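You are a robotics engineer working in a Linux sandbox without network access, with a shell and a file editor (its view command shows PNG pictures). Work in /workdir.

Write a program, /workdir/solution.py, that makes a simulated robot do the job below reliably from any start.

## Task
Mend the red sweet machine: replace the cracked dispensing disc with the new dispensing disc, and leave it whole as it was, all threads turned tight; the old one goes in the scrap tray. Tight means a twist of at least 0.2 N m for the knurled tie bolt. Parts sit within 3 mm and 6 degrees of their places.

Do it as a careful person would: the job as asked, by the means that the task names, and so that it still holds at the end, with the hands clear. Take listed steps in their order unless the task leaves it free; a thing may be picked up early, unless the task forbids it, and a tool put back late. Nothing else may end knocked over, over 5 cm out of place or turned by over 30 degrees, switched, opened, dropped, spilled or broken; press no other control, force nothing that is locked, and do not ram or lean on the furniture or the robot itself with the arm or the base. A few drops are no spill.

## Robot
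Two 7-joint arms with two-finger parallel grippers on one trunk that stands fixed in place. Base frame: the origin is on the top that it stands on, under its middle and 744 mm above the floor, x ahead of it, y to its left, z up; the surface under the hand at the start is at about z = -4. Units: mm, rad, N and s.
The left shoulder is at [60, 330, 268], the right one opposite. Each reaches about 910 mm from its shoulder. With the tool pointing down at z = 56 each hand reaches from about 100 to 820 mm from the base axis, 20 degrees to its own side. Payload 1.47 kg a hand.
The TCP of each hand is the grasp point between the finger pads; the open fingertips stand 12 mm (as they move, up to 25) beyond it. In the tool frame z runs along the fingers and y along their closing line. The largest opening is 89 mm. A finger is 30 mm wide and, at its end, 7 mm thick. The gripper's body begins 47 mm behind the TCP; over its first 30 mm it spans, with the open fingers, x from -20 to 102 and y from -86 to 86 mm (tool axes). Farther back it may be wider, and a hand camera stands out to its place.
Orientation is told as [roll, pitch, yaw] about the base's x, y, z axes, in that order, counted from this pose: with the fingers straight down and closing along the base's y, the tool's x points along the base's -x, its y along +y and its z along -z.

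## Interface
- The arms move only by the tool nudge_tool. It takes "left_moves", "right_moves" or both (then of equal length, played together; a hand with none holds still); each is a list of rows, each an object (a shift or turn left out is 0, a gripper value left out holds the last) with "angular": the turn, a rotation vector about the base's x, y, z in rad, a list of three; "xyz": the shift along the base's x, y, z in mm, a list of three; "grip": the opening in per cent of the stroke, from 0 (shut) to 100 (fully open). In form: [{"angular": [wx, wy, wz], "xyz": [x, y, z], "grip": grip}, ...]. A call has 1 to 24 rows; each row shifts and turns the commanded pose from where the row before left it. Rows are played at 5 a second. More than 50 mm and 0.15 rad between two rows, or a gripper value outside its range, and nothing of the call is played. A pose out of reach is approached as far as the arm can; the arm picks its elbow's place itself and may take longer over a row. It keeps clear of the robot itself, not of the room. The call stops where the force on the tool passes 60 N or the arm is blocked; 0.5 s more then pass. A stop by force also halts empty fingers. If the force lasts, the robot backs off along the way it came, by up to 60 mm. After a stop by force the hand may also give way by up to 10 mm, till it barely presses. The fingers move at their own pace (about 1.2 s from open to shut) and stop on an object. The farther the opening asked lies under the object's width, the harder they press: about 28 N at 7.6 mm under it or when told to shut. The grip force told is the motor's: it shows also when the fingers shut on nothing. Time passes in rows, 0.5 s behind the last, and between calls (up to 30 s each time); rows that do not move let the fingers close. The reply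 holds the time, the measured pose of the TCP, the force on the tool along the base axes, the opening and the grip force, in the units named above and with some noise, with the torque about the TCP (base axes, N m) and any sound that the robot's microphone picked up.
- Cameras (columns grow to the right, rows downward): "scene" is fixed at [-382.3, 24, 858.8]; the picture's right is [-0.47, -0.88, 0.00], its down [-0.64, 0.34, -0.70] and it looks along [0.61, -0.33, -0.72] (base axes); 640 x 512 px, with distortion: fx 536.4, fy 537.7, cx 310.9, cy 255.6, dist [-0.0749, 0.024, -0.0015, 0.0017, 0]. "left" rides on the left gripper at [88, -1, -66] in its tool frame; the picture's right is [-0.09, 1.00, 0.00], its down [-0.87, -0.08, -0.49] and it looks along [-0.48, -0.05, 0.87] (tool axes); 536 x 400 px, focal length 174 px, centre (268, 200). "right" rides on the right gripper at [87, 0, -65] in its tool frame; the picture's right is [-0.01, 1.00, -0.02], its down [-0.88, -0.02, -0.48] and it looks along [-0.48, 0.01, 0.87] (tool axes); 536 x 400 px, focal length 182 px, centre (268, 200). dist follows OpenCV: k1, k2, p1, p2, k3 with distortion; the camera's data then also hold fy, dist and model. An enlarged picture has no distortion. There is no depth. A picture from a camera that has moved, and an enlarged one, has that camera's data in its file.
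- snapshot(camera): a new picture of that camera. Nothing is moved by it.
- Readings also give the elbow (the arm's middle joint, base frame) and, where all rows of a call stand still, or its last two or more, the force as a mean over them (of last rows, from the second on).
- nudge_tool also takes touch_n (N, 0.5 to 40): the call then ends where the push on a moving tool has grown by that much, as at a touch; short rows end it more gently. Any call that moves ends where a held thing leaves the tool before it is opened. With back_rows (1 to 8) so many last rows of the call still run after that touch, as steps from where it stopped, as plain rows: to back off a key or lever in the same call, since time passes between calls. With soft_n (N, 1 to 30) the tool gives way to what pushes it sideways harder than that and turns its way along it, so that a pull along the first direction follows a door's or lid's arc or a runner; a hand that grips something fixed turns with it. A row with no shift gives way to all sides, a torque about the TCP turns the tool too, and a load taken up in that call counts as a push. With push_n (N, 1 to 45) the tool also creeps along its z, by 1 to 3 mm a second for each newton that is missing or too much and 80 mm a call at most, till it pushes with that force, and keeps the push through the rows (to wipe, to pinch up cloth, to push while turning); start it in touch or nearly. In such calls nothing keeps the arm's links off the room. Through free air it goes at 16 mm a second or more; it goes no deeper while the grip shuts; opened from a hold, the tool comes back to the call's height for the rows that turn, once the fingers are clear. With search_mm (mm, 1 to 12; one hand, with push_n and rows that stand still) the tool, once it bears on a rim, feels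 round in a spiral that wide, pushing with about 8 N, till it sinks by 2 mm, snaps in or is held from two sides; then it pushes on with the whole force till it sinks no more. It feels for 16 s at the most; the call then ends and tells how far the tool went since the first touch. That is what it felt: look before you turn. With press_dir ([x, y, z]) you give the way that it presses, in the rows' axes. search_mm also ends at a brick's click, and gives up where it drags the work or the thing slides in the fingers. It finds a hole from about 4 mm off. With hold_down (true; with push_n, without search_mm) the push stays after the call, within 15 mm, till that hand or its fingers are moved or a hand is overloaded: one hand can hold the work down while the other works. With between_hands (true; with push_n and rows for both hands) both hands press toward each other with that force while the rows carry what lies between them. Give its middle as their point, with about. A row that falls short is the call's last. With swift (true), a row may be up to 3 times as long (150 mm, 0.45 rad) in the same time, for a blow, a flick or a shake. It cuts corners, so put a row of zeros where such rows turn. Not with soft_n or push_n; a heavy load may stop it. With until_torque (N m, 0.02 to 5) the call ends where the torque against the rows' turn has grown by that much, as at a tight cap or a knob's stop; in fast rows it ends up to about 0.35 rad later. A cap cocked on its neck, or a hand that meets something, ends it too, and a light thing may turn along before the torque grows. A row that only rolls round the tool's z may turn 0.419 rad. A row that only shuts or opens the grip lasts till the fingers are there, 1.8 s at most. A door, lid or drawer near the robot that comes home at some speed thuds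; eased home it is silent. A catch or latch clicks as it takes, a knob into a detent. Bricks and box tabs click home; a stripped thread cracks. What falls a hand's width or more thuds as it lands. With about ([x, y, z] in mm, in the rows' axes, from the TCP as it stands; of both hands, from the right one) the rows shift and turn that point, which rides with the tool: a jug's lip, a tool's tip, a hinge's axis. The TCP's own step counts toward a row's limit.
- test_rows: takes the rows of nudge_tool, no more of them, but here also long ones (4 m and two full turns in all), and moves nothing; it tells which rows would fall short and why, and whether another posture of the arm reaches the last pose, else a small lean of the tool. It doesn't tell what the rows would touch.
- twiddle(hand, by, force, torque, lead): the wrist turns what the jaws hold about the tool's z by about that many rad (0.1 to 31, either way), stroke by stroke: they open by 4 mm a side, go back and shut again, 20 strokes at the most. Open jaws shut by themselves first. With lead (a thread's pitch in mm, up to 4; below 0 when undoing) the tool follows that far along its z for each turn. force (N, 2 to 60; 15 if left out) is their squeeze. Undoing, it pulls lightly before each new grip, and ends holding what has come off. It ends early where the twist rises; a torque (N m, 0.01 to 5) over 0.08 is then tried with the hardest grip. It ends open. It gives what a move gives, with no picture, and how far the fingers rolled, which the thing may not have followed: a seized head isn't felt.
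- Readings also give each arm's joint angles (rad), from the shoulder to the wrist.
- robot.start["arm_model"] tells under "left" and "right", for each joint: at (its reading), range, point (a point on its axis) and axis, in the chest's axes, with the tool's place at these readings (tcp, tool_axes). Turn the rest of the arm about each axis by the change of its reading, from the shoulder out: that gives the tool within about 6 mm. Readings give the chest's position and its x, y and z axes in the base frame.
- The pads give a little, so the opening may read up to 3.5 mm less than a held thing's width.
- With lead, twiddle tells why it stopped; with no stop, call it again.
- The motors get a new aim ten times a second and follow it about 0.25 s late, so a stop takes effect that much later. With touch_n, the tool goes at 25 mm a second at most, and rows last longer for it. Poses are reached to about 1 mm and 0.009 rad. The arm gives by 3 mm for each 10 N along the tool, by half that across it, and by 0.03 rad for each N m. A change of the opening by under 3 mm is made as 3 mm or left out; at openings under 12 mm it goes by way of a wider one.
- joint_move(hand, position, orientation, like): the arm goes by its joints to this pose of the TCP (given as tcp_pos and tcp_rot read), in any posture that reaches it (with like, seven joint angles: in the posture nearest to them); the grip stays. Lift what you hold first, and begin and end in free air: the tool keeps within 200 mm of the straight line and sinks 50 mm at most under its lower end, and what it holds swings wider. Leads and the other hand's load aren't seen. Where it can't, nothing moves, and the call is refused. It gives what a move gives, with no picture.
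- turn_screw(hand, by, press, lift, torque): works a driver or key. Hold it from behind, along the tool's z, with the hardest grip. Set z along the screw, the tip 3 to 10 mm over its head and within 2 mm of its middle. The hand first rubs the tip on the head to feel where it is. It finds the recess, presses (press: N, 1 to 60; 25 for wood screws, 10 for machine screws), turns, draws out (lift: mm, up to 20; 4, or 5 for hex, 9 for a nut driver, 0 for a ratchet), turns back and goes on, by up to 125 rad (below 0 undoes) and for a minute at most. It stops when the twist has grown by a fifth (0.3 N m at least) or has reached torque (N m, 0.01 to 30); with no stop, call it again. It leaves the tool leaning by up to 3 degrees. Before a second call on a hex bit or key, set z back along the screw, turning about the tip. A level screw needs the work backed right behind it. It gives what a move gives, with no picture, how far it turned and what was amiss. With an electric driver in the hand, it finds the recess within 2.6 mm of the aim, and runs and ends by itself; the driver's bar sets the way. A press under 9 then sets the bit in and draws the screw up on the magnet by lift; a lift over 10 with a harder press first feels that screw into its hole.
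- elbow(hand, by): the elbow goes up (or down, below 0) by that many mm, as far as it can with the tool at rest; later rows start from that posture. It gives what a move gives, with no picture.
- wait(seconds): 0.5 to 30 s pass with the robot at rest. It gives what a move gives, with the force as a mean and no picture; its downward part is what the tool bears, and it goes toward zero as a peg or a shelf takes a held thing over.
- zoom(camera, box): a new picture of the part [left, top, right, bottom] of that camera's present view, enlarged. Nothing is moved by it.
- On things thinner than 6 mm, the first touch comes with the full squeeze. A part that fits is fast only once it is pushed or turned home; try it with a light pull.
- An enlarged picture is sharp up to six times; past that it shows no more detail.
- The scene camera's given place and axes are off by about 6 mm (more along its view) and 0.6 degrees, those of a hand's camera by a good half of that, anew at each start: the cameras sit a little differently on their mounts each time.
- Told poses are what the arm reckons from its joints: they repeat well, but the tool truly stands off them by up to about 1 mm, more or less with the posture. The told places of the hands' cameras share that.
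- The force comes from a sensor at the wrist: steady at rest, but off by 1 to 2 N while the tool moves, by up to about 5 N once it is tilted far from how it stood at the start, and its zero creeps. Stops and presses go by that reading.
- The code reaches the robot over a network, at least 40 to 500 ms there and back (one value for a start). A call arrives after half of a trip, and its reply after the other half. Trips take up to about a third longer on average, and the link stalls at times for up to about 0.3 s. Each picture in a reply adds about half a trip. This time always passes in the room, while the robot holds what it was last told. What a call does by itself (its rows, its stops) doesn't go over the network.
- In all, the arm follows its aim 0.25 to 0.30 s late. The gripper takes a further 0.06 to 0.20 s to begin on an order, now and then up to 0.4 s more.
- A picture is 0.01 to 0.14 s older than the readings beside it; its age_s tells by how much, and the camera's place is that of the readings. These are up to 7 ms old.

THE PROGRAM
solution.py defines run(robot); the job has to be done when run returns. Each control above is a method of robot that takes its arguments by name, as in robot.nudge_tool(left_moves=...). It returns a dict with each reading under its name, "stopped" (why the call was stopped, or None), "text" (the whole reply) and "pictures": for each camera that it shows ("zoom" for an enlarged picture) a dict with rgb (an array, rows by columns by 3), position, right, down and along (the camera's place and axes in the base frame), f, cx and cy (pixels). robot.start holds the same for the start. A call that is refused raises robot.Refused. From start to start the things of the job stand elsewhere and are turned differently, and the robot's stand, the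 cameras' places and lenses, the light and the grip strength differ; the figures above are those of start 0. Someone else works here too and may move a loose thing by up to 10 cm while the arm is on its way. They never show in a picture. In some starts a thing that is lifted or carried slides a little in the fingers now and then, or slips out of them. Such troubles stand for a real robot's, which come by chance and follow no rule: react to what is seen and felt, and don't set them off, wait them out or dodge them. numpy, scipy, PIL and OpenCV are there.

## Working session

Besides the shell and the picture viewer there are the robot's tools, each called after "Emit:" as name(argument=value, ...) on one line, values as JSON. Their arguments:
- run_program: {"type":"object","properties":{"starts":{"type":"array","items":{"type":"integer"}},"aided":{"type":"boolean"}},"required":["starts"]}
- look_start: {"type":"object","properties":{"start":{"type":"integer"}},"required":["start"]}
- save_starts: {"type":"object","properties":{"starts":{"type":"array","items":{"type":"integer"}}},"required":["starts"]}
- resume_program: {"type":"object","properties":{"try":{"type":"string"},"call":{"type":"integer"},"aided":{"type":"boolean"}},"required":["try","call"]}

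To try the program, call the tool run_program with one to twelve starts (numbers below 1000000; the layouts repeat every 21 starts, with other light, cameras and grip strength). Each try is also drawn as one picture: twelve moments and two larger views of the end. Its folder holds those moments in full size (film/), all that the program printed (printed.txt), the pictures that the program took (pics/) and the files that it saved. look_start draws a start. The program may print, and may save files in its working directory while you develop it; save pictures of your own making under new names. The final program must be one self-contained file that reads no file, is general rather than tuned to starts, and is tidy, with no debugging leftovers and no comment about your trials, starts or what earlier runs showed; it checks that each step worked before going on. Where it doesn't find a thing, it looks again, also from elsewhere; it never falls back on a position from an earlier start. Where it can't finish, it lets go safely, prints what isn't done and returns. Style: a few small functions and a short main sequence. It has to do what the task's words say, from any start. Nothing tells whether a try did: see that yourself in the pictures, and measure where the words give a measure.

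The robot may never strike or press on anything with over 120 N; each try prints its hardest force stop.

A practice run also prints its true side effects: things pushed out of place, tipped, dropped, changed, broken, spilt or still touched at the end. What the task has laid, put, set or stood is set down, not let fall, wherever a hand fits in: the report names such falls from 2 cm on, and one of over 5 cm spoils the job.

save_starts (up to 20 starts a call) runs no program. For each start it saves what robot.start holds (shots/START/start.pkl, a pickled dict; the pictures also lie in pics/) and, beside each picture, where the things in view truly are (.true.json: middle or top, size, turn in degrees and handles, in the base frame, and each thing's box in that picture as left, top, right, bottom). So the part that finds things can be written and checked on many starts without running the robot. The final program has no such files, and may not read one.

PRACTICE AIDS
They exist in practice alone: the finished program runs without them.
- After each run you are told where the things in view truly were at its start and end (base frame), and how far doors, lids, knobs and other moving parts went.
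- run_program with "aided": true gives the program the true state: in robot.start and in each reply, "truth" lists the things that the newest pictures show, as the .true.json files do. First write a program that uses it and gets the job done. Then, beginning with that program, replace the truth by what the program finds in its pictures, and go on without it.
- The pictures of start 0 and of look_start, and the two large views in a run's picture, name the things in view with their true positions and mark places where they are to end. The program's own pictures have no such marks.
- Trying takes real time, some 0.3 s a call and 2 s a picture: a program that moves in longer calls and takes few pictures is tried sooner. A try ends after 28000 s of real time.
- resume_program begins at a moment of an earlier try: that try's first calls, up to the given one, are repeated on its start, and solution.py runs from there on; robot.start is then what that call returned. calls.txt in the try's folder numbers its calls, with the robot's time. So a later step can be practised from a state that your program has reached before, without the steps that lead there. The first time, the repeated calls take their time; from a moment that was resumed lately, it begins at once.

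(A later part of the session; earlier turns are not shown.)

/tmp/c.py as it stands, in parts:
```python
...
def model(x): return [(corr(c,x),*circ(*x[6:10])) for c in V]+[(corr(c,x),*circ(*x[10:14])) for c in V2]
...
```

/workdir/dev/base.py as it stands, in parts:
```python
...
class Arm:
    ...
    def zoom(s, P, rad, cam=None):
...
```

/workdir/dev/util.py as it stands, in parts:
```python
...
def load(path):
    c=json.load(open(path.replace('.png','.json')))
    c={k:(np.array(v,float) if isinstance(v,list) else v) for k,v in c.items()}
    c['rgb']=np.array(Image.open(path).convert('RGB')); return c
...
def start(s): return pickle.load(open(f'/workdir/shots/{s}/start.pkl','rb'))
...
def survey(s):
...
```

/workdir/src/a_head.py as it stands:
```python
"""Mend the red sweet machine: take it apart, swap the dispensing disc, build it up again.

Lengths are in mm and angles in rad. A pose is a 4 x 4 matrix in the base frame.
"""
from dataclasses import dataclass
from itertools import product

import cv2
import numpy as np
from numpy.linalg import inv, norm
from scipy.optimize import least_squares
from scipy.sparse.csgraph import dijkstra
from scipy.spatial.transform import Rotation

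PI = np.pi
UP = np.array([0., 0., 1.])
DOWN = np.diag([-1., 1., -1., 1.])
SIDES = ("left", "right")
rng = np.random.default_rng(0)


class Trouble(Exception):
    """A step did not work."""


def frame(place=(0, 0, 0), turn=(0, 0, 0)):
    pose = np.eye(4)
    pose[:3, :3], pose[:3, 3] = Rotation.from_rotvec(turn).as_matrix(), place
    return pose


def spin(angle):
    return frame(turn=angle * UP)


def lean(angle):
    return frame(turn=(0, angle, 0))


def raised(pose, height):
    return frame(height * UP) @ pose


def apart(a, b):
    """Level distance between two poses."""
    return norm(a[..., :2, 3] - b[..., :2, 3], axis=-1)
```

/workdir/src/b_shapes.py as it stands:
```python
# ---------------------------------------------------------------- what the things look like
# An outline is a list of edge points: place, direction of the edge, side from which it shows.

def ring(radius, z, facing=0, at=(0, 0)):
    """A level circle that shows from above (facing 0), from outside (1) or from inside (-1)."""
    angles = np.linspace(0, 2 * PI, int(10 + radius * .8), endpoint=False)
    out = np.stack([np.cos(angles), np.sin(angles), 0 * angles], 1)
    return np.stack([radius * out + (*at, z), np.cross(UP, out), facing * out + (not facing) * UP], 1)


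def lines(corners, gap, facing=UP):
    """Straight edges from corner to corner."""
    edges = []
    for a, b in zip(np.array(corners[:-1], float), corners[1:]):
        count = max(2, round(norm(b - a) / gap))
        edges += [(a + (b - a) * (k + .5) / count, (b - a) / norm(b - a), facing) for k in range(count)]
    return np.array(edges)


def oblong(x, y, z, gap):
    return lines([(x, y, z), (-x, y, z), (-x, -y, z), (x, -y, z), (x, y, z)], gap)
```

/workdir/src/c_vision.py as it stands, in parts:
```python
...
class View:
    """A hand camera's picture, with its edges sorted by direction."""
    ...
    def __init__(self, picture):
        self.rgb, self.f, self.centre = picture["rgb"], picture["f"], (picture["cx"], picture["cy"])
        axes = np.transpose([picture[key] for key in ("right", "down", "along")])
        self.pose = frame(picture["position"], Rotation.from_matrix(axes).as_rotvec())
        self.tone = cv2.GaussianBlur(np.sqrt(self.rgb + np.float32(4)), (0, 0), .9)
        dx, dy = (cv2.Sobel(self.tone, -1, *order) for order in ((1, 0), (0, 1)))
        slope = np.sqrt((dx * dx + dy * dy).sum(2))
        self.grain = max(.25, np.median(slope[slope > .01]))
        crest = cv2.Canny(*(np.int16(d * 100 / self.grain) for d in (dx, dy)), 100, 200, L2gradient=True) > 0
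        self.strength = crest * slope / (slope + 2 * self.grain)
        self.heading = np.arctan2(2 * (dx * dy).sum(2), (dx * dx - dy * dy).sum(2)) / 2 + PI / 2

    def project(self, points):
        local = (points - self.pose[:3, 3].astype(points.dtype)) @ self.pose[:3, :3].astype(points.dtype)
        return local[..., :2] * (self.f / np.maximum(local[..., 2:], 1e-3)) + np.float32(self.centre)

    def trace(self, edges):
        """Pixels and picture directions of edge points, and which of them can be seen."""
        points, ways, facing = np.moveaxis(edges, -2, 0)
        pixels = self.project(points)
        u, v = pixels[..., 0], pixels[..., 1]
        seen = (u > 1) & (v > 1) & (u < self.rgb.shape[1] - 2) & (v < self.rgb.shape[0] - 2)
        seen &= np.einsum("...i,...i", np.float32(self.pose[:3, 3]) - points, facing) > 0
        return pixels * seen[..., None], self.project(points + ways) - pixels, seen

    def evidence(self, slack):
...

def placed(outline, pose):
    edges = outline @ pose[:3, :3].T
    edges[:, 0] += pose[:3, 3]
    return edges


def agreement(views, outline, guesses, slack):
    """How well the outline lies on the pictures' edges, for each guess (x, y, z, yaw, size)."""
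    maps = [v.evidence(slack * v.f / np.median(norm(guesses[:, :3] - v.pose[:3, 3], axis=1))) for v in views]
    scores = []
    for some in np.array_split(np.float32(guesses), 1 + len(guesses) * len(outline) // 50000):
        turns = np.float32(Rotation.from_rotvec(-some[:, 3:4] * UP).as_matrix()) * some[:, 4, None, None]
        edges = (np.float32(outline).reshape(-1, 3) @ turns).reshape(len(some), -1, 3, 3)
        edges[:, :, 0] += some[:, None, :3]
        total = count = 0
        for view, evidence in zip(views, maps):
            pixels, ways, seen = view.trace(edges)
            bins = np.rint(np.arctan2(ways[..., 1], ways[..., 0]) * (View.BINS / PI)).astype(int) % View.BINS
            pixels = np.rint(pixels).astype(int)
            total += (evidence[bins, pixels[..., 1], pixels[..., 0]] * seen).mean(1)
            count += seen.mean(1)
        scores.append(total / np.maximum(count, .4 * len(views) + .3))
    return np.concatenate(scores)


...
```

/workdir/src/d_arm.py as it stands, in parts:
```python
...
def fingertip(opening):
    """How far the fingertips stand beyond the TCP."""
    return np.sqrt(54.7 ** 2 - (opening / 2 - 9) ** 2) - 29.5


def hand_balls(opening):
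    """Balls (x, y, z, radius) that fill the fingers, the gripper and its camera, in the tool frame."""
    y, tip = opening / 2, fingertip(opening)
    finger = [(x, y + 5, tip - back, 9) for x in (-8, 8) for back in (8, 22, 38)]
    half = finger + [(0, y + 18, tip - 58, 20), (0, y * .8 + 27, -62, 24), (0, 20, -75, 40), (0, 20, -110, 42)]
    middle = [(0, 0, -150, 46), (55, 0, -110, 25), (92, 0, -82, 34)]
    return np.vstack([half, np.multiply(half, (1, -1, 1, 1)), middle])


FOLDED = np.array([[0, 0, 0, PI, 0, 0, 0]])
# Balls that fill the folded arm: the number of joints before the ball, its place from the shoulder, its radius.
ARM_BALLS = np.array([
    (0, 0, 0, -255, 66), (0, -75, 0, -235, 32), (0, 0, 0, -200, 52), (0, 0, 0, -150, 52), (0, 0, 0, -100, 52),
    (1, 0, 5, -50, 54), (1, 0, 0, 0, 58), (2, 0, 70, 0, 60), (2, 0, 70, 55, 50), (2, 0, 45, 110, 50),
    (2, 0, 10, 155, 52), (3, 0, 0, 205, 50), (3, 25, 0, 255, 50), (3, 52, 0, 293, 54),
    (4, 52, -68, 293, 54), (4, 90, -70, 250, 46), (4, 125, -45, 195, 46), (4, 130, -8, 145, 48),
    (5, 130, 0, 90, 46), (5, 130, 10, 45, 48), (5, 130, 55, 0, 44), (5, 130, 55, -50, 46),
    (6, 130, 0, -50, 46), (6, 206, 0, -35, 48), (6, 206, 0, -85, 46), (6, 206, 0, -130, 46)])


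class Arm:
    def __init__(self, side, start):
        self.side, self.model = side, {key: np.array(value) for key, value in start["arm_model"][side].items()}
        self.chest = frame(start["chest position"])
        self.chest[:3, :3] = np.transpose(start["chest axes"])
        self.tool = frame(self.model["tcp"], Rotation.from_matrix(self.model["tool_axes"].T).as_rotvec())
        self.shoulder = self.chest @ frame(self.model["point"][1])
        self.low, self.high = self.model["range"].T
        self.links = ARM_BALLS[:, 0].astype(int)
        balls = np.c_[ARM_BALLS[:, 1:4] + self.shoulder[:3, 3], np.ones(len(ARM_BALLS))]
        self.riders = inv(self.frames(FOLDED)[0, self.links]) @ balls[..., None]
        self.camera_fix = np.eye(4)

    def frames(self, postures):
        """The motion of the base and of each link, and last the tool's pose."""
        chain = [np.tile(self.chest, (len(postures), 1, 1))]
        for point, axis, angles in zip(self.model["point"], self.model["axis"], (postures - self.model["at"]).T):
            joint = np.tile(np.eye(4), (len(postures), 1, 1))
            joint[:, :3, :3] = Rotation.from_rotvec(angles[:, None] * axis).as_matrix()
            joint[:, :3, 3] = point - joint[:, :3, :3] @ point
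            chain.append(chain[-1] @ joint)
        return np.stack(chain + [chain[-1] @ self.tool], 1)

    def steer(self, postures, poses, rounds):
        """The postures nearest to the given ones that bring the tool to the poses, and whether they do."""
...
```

View /tmp/m.png

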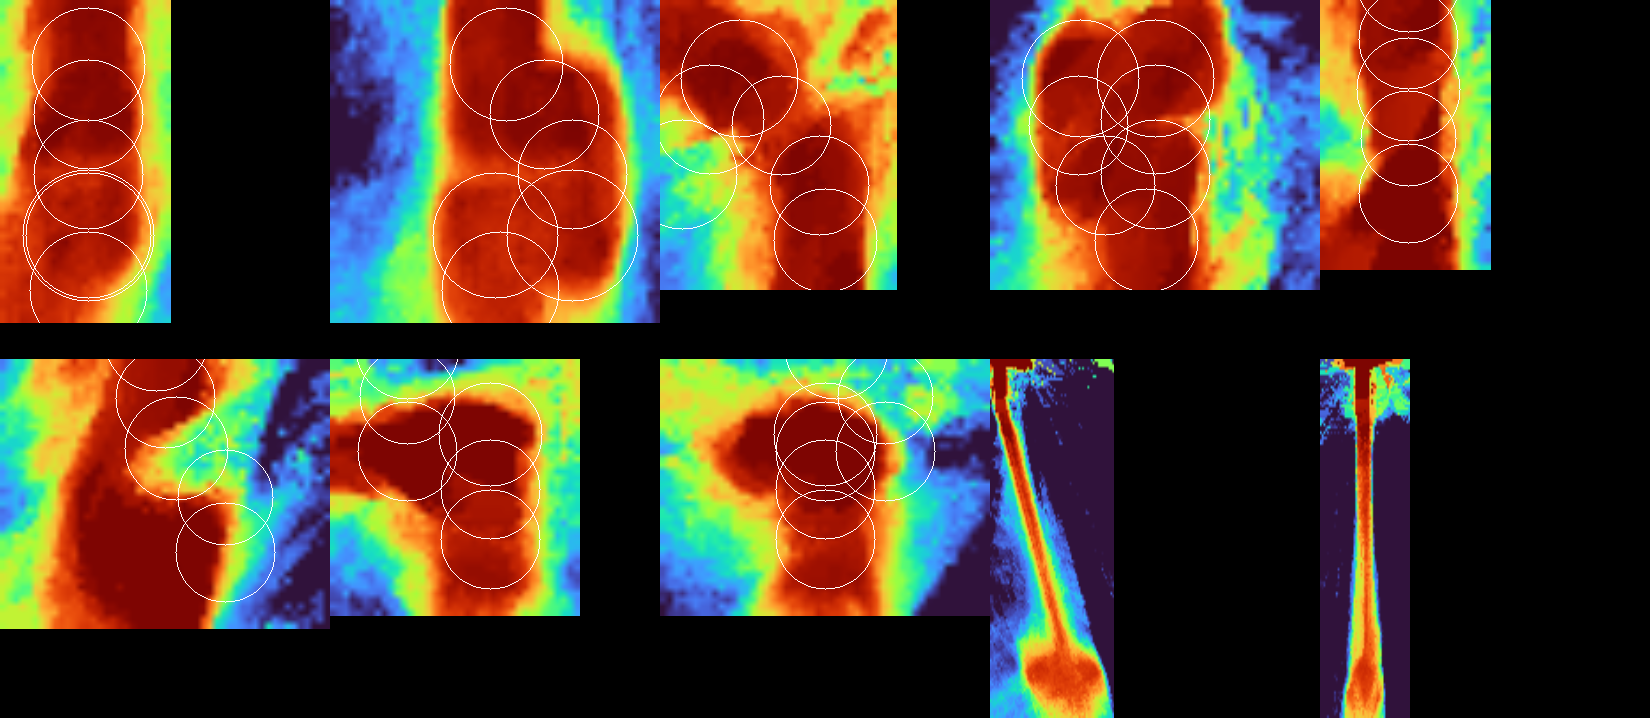

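```bash
cd /workdir; cat > /tmp/b.py <<'E'
exec(open('/workdir/dev/lib.py').read())
for s in (42,44,45,53):
    L=util.survey(s)[2]; q=np.array([l['right_joint angles'] for l in L])[3:]; print(q[0]); print(np.c_[(q-q[0])[1:,:6],q[1:,6],np.array([l['right_elbow'] for l in L])[4:]-L[0]['right_elbow']])
print(L[4]['text'][:900])
E
python3 /tmp/b.py; grep -h "^roll\|^go\|^grip" runs/005_start10/printed.txt | cut -c1-130 | head -24
```

```text
[-0.98 -0.63  0.37  2.07  0.22  1.67  2.49]
[[  0.04   0.01  -0.02   0.    -0.01  -0.01   0.93  -4.2   -5.2    2.  ]
 [  0.06   0.01  -0.03   0.    -0.02  -0.01  -0.62  -6.2   -8.3    2.1 ]
 [  0.09   0.02  -0.05   0.    -0.03  -0.01  -2.18  -9.5  -11.1    3.  ]]
[ 1.36 -0.75 -0.69  1.78 -0.48  1.94 -2.52]
[[  0.    -0.     0.     0.    -0.     0.    -0.95   1.    -1.3   -0.1 ]
 [ -0.01   0.01   0.     0.     0.01  -0.01   0.61  -1.8    1.8    1.9 ]
 [ -0.11   0.06   0.03   0.01   0.06  -0.04   2.12 -15.9   15.9   10.  ]]
[ 0.85 -0.09  0.09  1.67  0.01  1.56 -2.2 ]
[[-0.08  0.    0.08 -0.    0.01  0.   -0.64 -2.1   1.   -1.1 ]
 [-0.16 -0.    0.15  0.    0.01 -0.    0.93 -4.3   1.9  -0.8 ]
 [-0.06  0.    0.06  0.    0.   -0.    2.51 -2.2   1.1   0.  ]]
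[ 0.74 -0.19  0.07  1.51  0.01  1.83 -2.32]
[[-0.05  0.    0.04 -0.    0.01  0.   -0.76 -2.1   2.    0.  ]
 [-0.03 -0.    0.02 -0.    0.    0.    0.82 -1.2   0.9   0.2 ]
 [-0.06 -0.01  0.05  0.    0.01 -0.    2.38 -2.9   2.    0.  ]]
taken
go t 142.8 [304.9 -66.7 244.6] [ 0.    -0.005  0.595] F [-0.1 -0.3 -0.1] T [ 0.05 -0.01  0.02] w 39.7 0.0 [ 1.981 -0.731 -0.932  2
roll t 146.1 [305.2 -67.1 244.4] [ 0.    -0.003  1.692] F [-0.4 -0.3 -0.1] T [ 0.05 -0.05  0.01] w 39.7 0.1 [ 0.984 -0.391 -0.147 
grip t 148.0 [304.7 -67.  244.4] [ 0.    -0.003  1.688] F [-0.4 -0.3 -0.1] T [ 0.05 -0.02  0.  ] w 29.2 16.8 [ 0.984 -0.391 -0.147
roll t 151.4 [304.8 -67.  245.2] [0.003 0.    0.916] F [-4.2  0.1 -0.5] T [ 0.05  0.03 -0.01] w 29.2 16.9 [ 2.046 -0.787 -0.965  2
grip t 154.3 [305.6 -66.7 246.2] [0.004 0.    0.911] F [-0.1 -0.4 -0.3] T [ 0.05 -0.01  0.01] w 40.0 0.0 [ 2.044 -0.784 -0.965  2.
roll t 157.7 [305.1 -66.7 245.4] [-0.002 -0.003  1.726] F [-0.3 -0.5 -0.4] T [ 0.08 -0.04  0.01] w 40.0 0.1 [ 0.981 -0.391 -0.141 
grip t 159.4 [304.9 -66.9 245.3] [ 0.    -0.003  1.724] F [-2.6  0.5 -0.3] T [ 0.08 -0.03  0.  ] w 29.2 16.1 [ 0.981 -0.389 -0.141
roll t 162.8 [305.2 -66.5 247.1] [-0.002 -0.005  0.948] F [-1.1 -0.5 -0.7] T [0.03 0.02 0.  ] w 29.2 16.0 [ 2.042 -0.787 -0.958  2
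go t 164.7 [305.1 -67.  259.2] [-0.002 -0.007  0.944] F [-0.1 -0.4 -0.9] T [0.06 0.   0.  ] w 29.2 16.6 [ 2.037 -0.785 -0.935  2.2
go t 165.9 [304.4 -67.1 394.6] [-0.002 -0.005  0.944] F [ 0.1 -0.3 -0.6] T [0.06 0.02 0.01] w 29.2 17.1 [ 2.087 -0.693 -0.803  1.9
```

```bash
cd /workdir; python3 - <<'E'
s=open('src/d_arm.py').read()
i=s.index('ARM_BALLS = '); j=s.index('class Arm')
s=s[:i]+'''ARM_BALLS = np.array([
    (0, 0, 0, -255, 66), (0, -75, 0, -235, 32), (0, 0, 0, -200, 52), (0, 0, 0, -150, 52), (0, 0, 0, -100, 52),
    (1, 0, 5, -50, 54), (1, 0, 0, 0, 58), (2, 0, 70, 0, 60), (2, 0, 70, 55, 52), (2, 0, 66, 112, 56),
    (2, 0, 0, 115, 54), (2, 0, 0, 160, 50), (3, 0, 0, 205, 50), (3, 25, 5, 255, 52), (3, 52, 12, 293, 56),
    (4, 52, -68, 293, 54), (4, 90, -70, 250, 46), (4, 127, -62, 203, 50), (4, 130, 0, 195, 48), (4, 130, 0, 145, 46),
    (5, 130, 0, 90, 46), (5, 130, -25, 45, 44), (5, 130, -45, 0, 42), (5, 130, -45, -50, 48),
    (6, 130, 18, -50, 48), (6, 206, 0, -30, 50), (6, 206, 0, -85, 46), (6, 206, 0, -130, 46)])


'''+s[j:]
s=s.replace("balls = np.c_[ARM_BALLS[:, 1:4] + self.shoulder[:3, 3], np.ones(len(ARM_BALLS))]","mirror = (1, 1 if side == \"right\" else -1, 1)\n        balls = np.c_[ARM_BALLS[:, 1:4] * mirror + self.shoulder[:3, 3], np.ones(len(ARM_BALLS))]")
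s=s.replace("        self.camera_fix = np.eye(4)\n","")
s=s.replace("folded arm:","folded right arm:").replace("the number of joints before the ball, its place from the shoulder, its radius","joints before the ball, its place from the shoulder, its radius")
s=s.replace('''class Arm:
''','''class Linkage:
    """The geometry of one arm."""

''')
s+='''class Arm(Linkage):
    """One arm's controls and readings."""

    def __init__(self, side, robot):
        super().__init__(side, robot.start)
        self.robot, self.reply, self.load, self.camera_fix = robot, robot.start, None, None
        self.lens = View(robot.start["pictures"][side])
        self.lens.pose = inv(self.tool) @ self.lens.pose

    def read(self, name):
        return np.array(self.reply[f"{self.side}_{name}"])

    @property
    def tool(self):
        return frame(self.read("tcp_pos"), Rotation.from_euler("xyz", self.read("tcp_rot")).as_rotvec()) @ DOWN

    @property
    def posture(self):
        return self.read("joint angles")

    @property
    def hand(self):
        balls = hand_balls(float(self.read("grip_width")))
        return balls if self.load is None else np.vstack([balls, self.load.balls(self.load.held)])

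    def call(self, control, **arguments):
        """Run a control. True if it ended at a touch or a twist that was asked for."""
        try:
            self.reply = getattr(self.robot, control)(**arguments)
        except self.robot.Refused as refusal:
            raise Trouble(f"a move was refused: {refusal}")
        stop = self.reply["stopped"] or ""
        if self.load and ("left the tool" in stop or self.read("grip_width") < self.load.width * .4):
            raise Trouble(f"the {self.load.name} slipped out of the fingers")
        if stop and "asked" not in stop:
            raise Trouble(stop)
        return bool(stop)

    def nudge(self, shift, turn=(0, 0, 0), pace=40, swing=.14, **stops):
        """Shift and turn the tool in even rows of at most `pace` and `swing`."""
        count = int(max(norm(shift) / pace, norm(turn) / swing)) + 1
        row = {"xyz": np.divide(shift, count).tolist(), "angular": np.divide(turn, count).tolist()}
        return any(self.call("nudge_tool", **{f"{self.side}_moves": [row] * min(24, left)}, **stops)
                   for left in range(count, 0, -24))

    def glide(self, pose, **options):
        turn = Rotation.from_matrix(pose[:3, :3] @ self.tool[:3, :3].T).as_rotvec()
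        return self.nudge(pose[:3, 3] - self.tool[:3, 3], turn, **options)

    def grip(self, opening):
        self.load = None
        self.call("nudge_tool", **{f"{self.side}_moves": [{"grip": opening / .89}]})

    def jump(self, posture):
        pose = self.frames(posture[None])[0, 8] @ DOWN
        self.call("joint_move", hand=self.side, position=pose[:3, 3].tolist(), like=posture.tolist(),
                  orientation=Rotation.from_matrix(pose[:3, :3]).as_euler("xyz").tolist())

    def look(self, edges=None):
        """A picture from this hand, enlarged around the given edges, with the hand's own shape masked."""
        if edges is None:
            view = View(self.robot.snapshot(camera=self.side)["pictures"][self.side])
        else:
            whole = np.array(self.lens.rgb.shape[1::-1])
            pixels = self.lens.project(placed(edges, inv(self.tool))[:, 0])
            half = whole * np.clip(np.max((np.ptp(pixels, axis=0) + 30) / whole), 1 / 6, 1) / 2
            middle = np.clip((pixels.min(0) + pixels.max(0)) / 2, half, whole - half)
            box = np.r_[middle - half, middle + half].astype(int).tolist()
            view = View(self.robot.zoom(camera=self.side, box=box)["pictures"]["zoom"])
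        if self.camera_fix is not None:
            view.pose = view.pose @ self.camera_fix
        fingers = hand_balls(float(self.read("grip_width")))[:IN_SIGHT]
        view.hide(moved(fingers[:, :3], self.tool), fingers[:, 3])
        return view


'''
s=s.replace("self.tool = frame(self.model","self.flange = frame(self.model").replace("chain[-1] @ self.tool]","chain[-1] @ self.flange]")
i=s.index('def hand_balls'); j=s.index('FOLDED =')
s=s[:i]+'''def hand_balls(opening):
    """Balls (x, y, z, radius) that fill the fingers, the gripper and its camera, in the tool frame."""
    y, tip = opening / 2, fingertip(opening)
    half = [(x, y + 5, tip - back, 9) for x in (-8, 8) for back in (8, 22, 38)]
    half += [(0, y + 18, tip - 58, 20), (0, y * .8 + 27, -62, 24), (0, 20, -80, 42), (0, 20, -115, 42)]
    pairs = [(x, y * sign, z, radius) for x, y, z, radius in half for sign in (1, -1)]
    return np.array(pairs + [(0, 0, -150, 46), (55, 0, -110, 25), (92, 0, -82, 34)])


FINGERS, IN_SIGHT, HAND = 12, 18, 23  # how many of these are fingers, show in the hand's camera, and are there in all
'''+s[j:]
open('src/d_arm.py','w').write(s)

s=open('src/a_head.py').read()
s=s.replace('''def apart(''','''def moved(points, pose):
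    return points @ pose[:3, :3].T.astype(points.dtype) + pose[:3, 3].astype(points.dtype)


def apart(''')
s=s.replace('''def raised(''','''def around(count):
    return np.linspace(0, 2 * PI, count, endpoint=False)


def raised(''')
open('src/a_head.py','w').write(s)

s=open('src/c_vision.py').read()
s=s.replace('''+ PI / 2

    def project(self, points):
        local = (points - self.pose[:3, 3].astype(points.dtype)) @ self.pose[:3, :3].astype(points.dtype)
''','''+ PI / 2
        self.clear = np.pad(np.ones(np.subtract(slope.shape, 4), bool), 2)

    def hide(self, centres, radii):
        """Mask what these balls cover."""
        rows, columns = np.indices(self.clear.shape)
        rays = np.dstack([columns - self.centre[0], rows - self.centre[1], np.full(rows.shape, self.f)])
        centres = moved(centres, inv(self.pose))
        reach = rays / norm(rays, axis=2, keepdims=True) @ centres.T
        self.clear &= (reach < np.sqrt((centres ** 2).sum(1) - radii ** 2)).all(2)
        self.strength *= self.clear

    def project(self, points):
        local = moved(points, inv(self.pose))
''')
s=s.replace('''        u, v = pixels[..., 0], pixels[..., 1]
        seen = (u > 1) & (v > 1) & (u < self.rgb.shape[1] - 2) & (v < self.rgb.shape[0] - 2)
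        seen &= np.einsum("...i,...i", np.float32(self.pose[:3, 3]) - points, facing) > 0
        return pixels * seen[..., None], self.project(points + ways) - pixels, seen
''','''        ways = self.project(points + ways) - pixels
        pixels = np.clip(pixels, 0, np.float32(self.clear.shape[::-1]) - 1)
        seen = self.clear[pixels[..., 1].astype(int), pixels[..., 0].astype(int)]
        return pixels, ways, seen & (np.einsum("...i,...i", np.float32(self.pose[:3, 3]) - points, facing) > 0)
''')
i=s.index('def placed'); j=s.index('def agreement'); pl=s[i:j]; s=s[:i]+s[j:]
open('src/c_vision.py','w').write(s)

s=open('src/b_shapes.py').read()
s=s.replace('np.linspace(0, 2 * PI, int(10 + radius * .8), endpoint=False)','around(int(10 + radius * .8))')
s+=pl+'''def holes(radius, z, out, angles):
    return np.vstack([placed(ring(radius, z, at=(0, -out)), spin(angle)) for angle in angles])


def block(middle, half, radius=0, turn=(0, 0, 0)):
    """A solid to keep clear of: a box whose upright edges are rounded outward by `radius`."""
    return frame(middle, turn), np.float32(half), radius


def drum(radius, foot, top):
    return block((0, 0, (foot + top) / 2), (0, 0, (top - foot) / 2), radius)


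def pinches(out, top, floor, angles, tilts):
    """Poses of the fingertips on a rim or stud `out` from a part's axis, reaching down to `floor`."""
    return np.array([spin(angle) @ frame((0, -out, top)) @ spin(flip) @ lean(tilt) @ DOWN
                     @ frame(UP * (top - floor - 14 * abs(np.sin(tilt))) / np.cos(tilt))
                     for angle, flip, tilt in product(angles, (0, PI) if out else (0,), tilts)])


@dataclass(eq=False)
class Thing:
    """Something in the room. Its measures are those of middling size, and `size` scales them."""
    name: str
    outline: np.ndarray
    blocks: list
    repeat: float = 0  # the turn after which it looks the same again; 0 for a round thing
    pose: np.ndarray = None
    size: float = 1
    least: float = .2  # the agreement from which it counts as seen

    def edges(self, pose=None):
        return placed(self.outline * self.size, self.pose if pose is None else pose)

    def distance(self, points):
        """How far points are from it; below 0 inside."""
        gaps = []
        for middle, half, radius in self.blocks:
            x, y, z = np.moveaxis(abs(moved(moved(points, inv(self.pose)) / self.size, inv(middle))) - half, -1, 0)
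            side = np.hypot(np.maximum(x, 0), np.maximum(y, 0)) + np.minimum(np.maximum(x, y), 0) - radius
            gaps.append(np.hypot(np.maximum(side, 0), np.maximum(z, 0)) + np.minimum(np.maximum(side, z), 0))
        return np.min(gaps, 0) * self.size


@dataclass(eq=False)
class Part(Thing):
    """A part of the machine."""
    seat: float = 0  # its height over the table when it is fitted
    rise: float = 0  # how far it has to rise to come free
    width: float = 0  # between the fingers
    pinches: np.ndarray = None
    rest: tuple = (0, 0)  # its height and lean when it lies on the table
    held: np.ndarray = None  # its pose in the tool frame while it is carried

    @property
    def opening(self):
        return max(24, self.width * self.size + 13)

    @property
    def grasps(self):
        """The tool's poses in the part's frame."""
        poses = self.pinches.copy()
        poses[:, :3, 3] *= self.size
        return poses @ frame(-fingertip(self.width) * UP)

    def lying(self, place, yaw):
        return frame(place + self.rest[0] * self.size * UP) @ spin(yaw) @ lean(self.rest[1])

    def balls(self, pose):
        """Small balls over its surface."""
        points = [moved(placed(ring(radius, z)[::5], middle)[:, 0] * self.size, pose)
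                  for middle, half, radius in self.blocks for z in np.linspace(-1, 1, 2 + int(half[2] / 20)) * half[2]]
        return np.pad(np.vstack(points), ((0, 0), (0, 1)), constant_values=3)


def machine_parts():
    """The bolt, lid, globe, collar, brush plate and the two discs."""
    tilts = (0, -.3, .3, -.6, .5)
    sides = [lines([(0, y * sign, low), (0, y * sign, high)], 4, (-1, 0, 0))
             for y, low, high in ((3, -123, -2), (14.5, 1, 15)) for sign in (1, -1)]
    knob = [spin(angle) @ frame(8 * UP) @ lean(-.87) @ DOWN @ frame(6.5 * UP) for angle in around(1)]
    disc = dict(outline=np.vstack([ring(40.5, 11.7), ring(12.8, 28.4), ring(8.1, 28.4), holes(10.1, 11.7, 27, around(3))]),
                blocks=[drum(41, 0, 12), drum(13, 12, 29)], repeat=2 * PI / 3, seat=83.2, rise=31, width=24.5,
                pinches=pinches(0, 31, 15, around(12), tilts))
    return (
        Part("tie bolt", np.vstack([ring(14.3, 16, 1), ring(14.3, 0, 1), ring(3, -123, 1), *sides]),
             [drum(15, 0, 16), drum(3, -123, 0)], 2 * PI, seat=222.3, rise=118, width=29.2, pinches=np.array(knob),
             rest=(14.5, 1.476)),
        Part("lid", np.vstack([ring(56.75, 10.8), ring(13.7, 38.5), ring(5.2, 38.5)]), [drum(57, 0, 22), drum(14, 22, 39)],
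             seat=183.8, rise=8, width=26, pinches=pinches(0, 41, 27.5, around(12), tilts[:3])),
        Part("globe", np.vstack([ring(radius, z) for radius in (49.1, 52.2) for z in (0, 83)]), [drum(62, 0, 83)],
             least=.08, seat=107.8, rise=15, width=3.5, pinches=pinches(50.6, 84, 73.5, around(12), tilts[:3])),
        Part("collar", np.vstack([ring(58.85, 33.3), ring(56.25, 33.3), ring(43, 24.3), ring(58.85, 0, 1)]),
             [drum(59, 0, 34)], seat=83.3, rise=40, width=17, pinches=pinches(49.5, 33, 19, around(12), tilts[:3])),
        Part("brush plate", np.vstack([ring(45.8, 4), ring(14, 4), holes(10.5, 4, 28.85, (-1.92, 1.92)),
                                       placed(oblong(12.4, 8.8, 25.6, 4), frame((0, -29.9, 0)))]), [drum(46, 0, 26)],
             2 * PI, seat=96.8, rise=15, width=17, pinches=pinches(29.9, 26, 16, [0], tilts[:3])),
        Part("cracked disc", **disc), Part("new disc", **disc))


def furnishings():
    """The table, wall, leaflet, scrap tray, bolt stand, machine body and the robot's own fixed parts."""
    board = [(-215, -99, 0), (215, -99, 0), (215, 54, 272), (-215, 54, 272), (-215, -99, 0)]
    rulings = [lines([(-200, y, z), (200, y, z)], 50, (0, -.87, .5)) for y, z in ((-52, 87), (-4, 165))]
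    flank = lines([(33, -33, 62), (33, -33, 0), (33, 33, 0), (33, 33, 62)], 20, (1, 0, 0))
    neighbours = [lines([(x, -380, 0), (x, 380, 0)], 50) for x in (-710, 710)]
    return (
        Thing("table", np.vstack([oblong(650, 420, 0, 35), *neighbours]), [block((0, 0, -500), (3e3, 3e3, 500))], PI, least=.15),
        Thing("wall", None, [block((0, 895, 0), (3e3, 500, 3e3))] + [block((x, 0, 0), (500, 420, 300)) for x in (-1300, 1300)]),
        Thing("leaflet", np.vstack([lines(board, 30), *rulings]),
              [block((0, -18, 134), (228, 18, 170), turn=(-.51, 0, 0)), block((0, 45, 70), (228, 70, 80))], 2 * PI),
        Thing("scrap tray", oblong(75, 65, 30, 12), [block((0, 0, 16), (70, 60, 16), 10)], PI, least=.26),
        Thing("bolt stand", np.vstack([oblong(33, 33, 62, 8)] + [placed(flank, spin(angle)) for angle in around(4)]),
              [drum(55, 0, 75)], PI / 2),
        Thing("machine", np.vstack([ring(56.75, 194.6), ring(14.3, 238.3)]), [drum(98, 0, 70), drum(78, 0, 84), drum(51, 84, 106)]),
        Thing("robot", None, [drum(54, 0, 100), block((-15, 0, 115), (45, 18, 42), 18),
                              block((-135, 0, 610), (0, 0, 520), 26, (0, -.264, 0))]
              + [block((60, y, 0), (80, 70, 8)) for y in (-330, 330)], pose=np.eye(4)))


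'''
open('src/b_shapes.py','w').write(s)
E
cat > src/e_plan.py <<'E'
# ---------------------------------------------------------------- getting about

class Room:
    """The things that are known, and ways for the working arm between them."""

    def __init__(self, robot):
        self.arm, self.idle = (Arm(side, robot) for side in SIDES)
        self.parts, fixed = machine_parts(), furnishings()
        self.bolt, self.lid, self.globe, self.collar, self.plate, self.old, self.new = self.parts
        self.table, self.wall, self.leaflet, self.tray, self.stand, self.machine, _ = fixed
        self.things, self.views = [*fixed, *self.parts], []

    def distance(self, points, but=()):
        return np.min([thing.distance(points) for thing in self.things
                       if thing.pose is not None and thing is not self.arm.load and thing not in but], 0)

    def clearance(self, postures, hand, touched=()):
        """The working arm's least gap in each posture. The fingers may meet the things in `touched`."""
        centres, radii = self.arm.balls(postures, hand)
        links = np.r_[self.arm.links, np.full(len(hand), 8)]
        tips = np.isin(np.arange(len(links)) - len(ARM_BALLS), range(FINGERS))
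        rest = (links > 1) & ~tips
        others, other_radii = self.idle.balls(self.idle.posture[None], self.idle.hand)
        own = separations(centres, radii, centres[:, :len(ARM_BALLS)], radii[:len(ARM_BALLS)])
        gaps = [self.distance(centres[:, rest]) - radii[rest], self.distance(centres[:, tips], touched) - radii[tips],
                separations(centres, radii, others, other_radii).min(2) - 20,
                own[:, links[:, None] - self.arm.links > 2],
                (np.minimum(postures - self.arm.low, self.arm.high - postures) - .12) * 200]
        return np.hstack(gaps).min(1)

    def entries(self, paths, hand, touched=(), tries=6):
        """For each path of tool poses, the best posture from which the arm can follow it, and its cost (inf if none)."""
        arm, every = self.arm, np.repeat(paths, tries, 0)
        bearing = np.arctan2(*(every[:, 0, 1::-1, 3] - arm.shoulder[1::-1, 3]).T)
        seeds = rng.normal((0, 0, 0, 2, 0, 1.3, 0), (.7, .5, .7, .4, .7, .5, 1.5), (len(every), 7))
        seeds[:, 0] += bearing * arm.model["axis"][0, 2]
        seeds[::tries] = arm.posture
        first, reached = arm.steer(seeds, every[:, 0], 14)
        first = (first + PI) % (2 * PI) - PI
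        postures, gaps = first.copy(), np.where(reached, 30., -1)
        for poses in every.swapaxes(0, 1):
            live = gaps > 0
            if live.any():
                postures[live], reached = arm.steer(postures[live], poses[live], 3)
                gaps[live] = np.minimum(gaps[live], self.clearance(postures[live], hand, touched)) * reached
        costs = norm(first - arm.posture, axis=1) * .3 + abs(first[:, [2, 4]]).sum(1) * .3 + (30 - gaps) / 8
        costs = np.where(gaps > 0, costs, np.inf).reshape(-1, tries)
        return first.reshape(-1, tries, 7)[np.arange(len(paths)), costs.argmin(1)], costs.min(1)

    def route(self, goal):
        """Postures that lead the working arm clear of everything to the goal."""
        arm, hand = self.arm, self.arm.hand
        ends = np.array([arm.posture, goal])
        needed = min(15, self.clearance(ends, hand).min() - 2)
        for count, spread in ((0, 0), (120, .3), (300, .5), (500, .8)):
            nodes = np.vstack([ends, np.linspace(*ends, count) + rng.normal(0, spread, (count, 7))])
            nodes = nodes[self.clearance(nodes, hand) > needed]
            lengths = norm((nodes[:, None] - nodes) * (1, 1.5, 1, 1, .7, .7, .3), axis=2) + .5
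            sound = set()
            for _ in range(400):
                before, way = dijkstra(lengths, indices=1, return_predecessors=True)[1], [0]
                while before[way[-1]] >= 0:
                    way.append(before[way[-1]])
                for a, b in set(zip(way, way[1:])) - sound:
                    if self.passable(nodes[a], nodes[b], hand, needed):
                        sound.add((a, b))
                    else:
                        lengths[a, b] = lengths[b, a] = np.inf
                if sound >= set(zip(way, way[1:])):
                    break
            if len(way) > 1 and sound >= set(zip(way, way[1:])):
                return nodes[way[1:]]
        raise Trouble("no clear way was found for the arm")

    def passable(self, start, end, hand, needed):
        """Is a joint move clear, and does the tool stay near the straight line as the robot demands?"""
        postures = np.linspace(start, end, 3 + int(norm(end - start) / .06))
        places = self.arm.frames(postures)[:, 8, :3, 3]
        return (norm(places - np.linspace(*places[[0, -1]], len(places)), axis=1).max() < 150
                and places[:, 2].min() > places[[0, -1], 2].min() - 35 and self.clearance(postures, hand).min() > needed)

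    def travel(self, goal):
        for posture in self.route(goal):
            self.arm.jump(posture)

    def visit(self, paths, hand=None, touched=(), extra=0):
        """Go to the start of the handiest of these paths. Gives its number, or None if none can be followed."""
        postures, costs = self.entries(np.array(paths), self.arm.hand if hand is None else hand, touched, 12)
        if np.isfinite(costs).any():
            best = np.argmin(costs + extra)
            self.travel(postures[best])
            return best

    def stow(self):
        """Bring the working arm up and away from the work."""
        poses = np.array([self.arm.shoulder @ spin(angle) @ frame((out, 0, up)) @ DOWN
                          for angle, out, up in product(around(18), (240, 330), (130, 230))])
        work = [self.machine.pose, self.tray.pose, self.idle.shoulder, self.new.pose]
        nearness = np.min([apart(poses, pose) for pose in work if pose is not None], 0)
        self.visit(poses[:, None], extra=-(np.minimum(nearness, 450) + np.minimum(apart(poses, work[0]), 550)) / 60)

    def change_arms(self):
        self.stow()
        self.arm, self.idle = self.idle, self.arm


def separations(centres, radii, others, other_radii):
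    squares = (centres ** 2).sum(2)[..., None] + (others ** 2).sum(2)[:, None] - 2 * centres @ others.swapaxes(1, 2)
    return np.sqrt(abs(squares)) - radii[:, None] - other_radii


E
```

```text
(no output)
```

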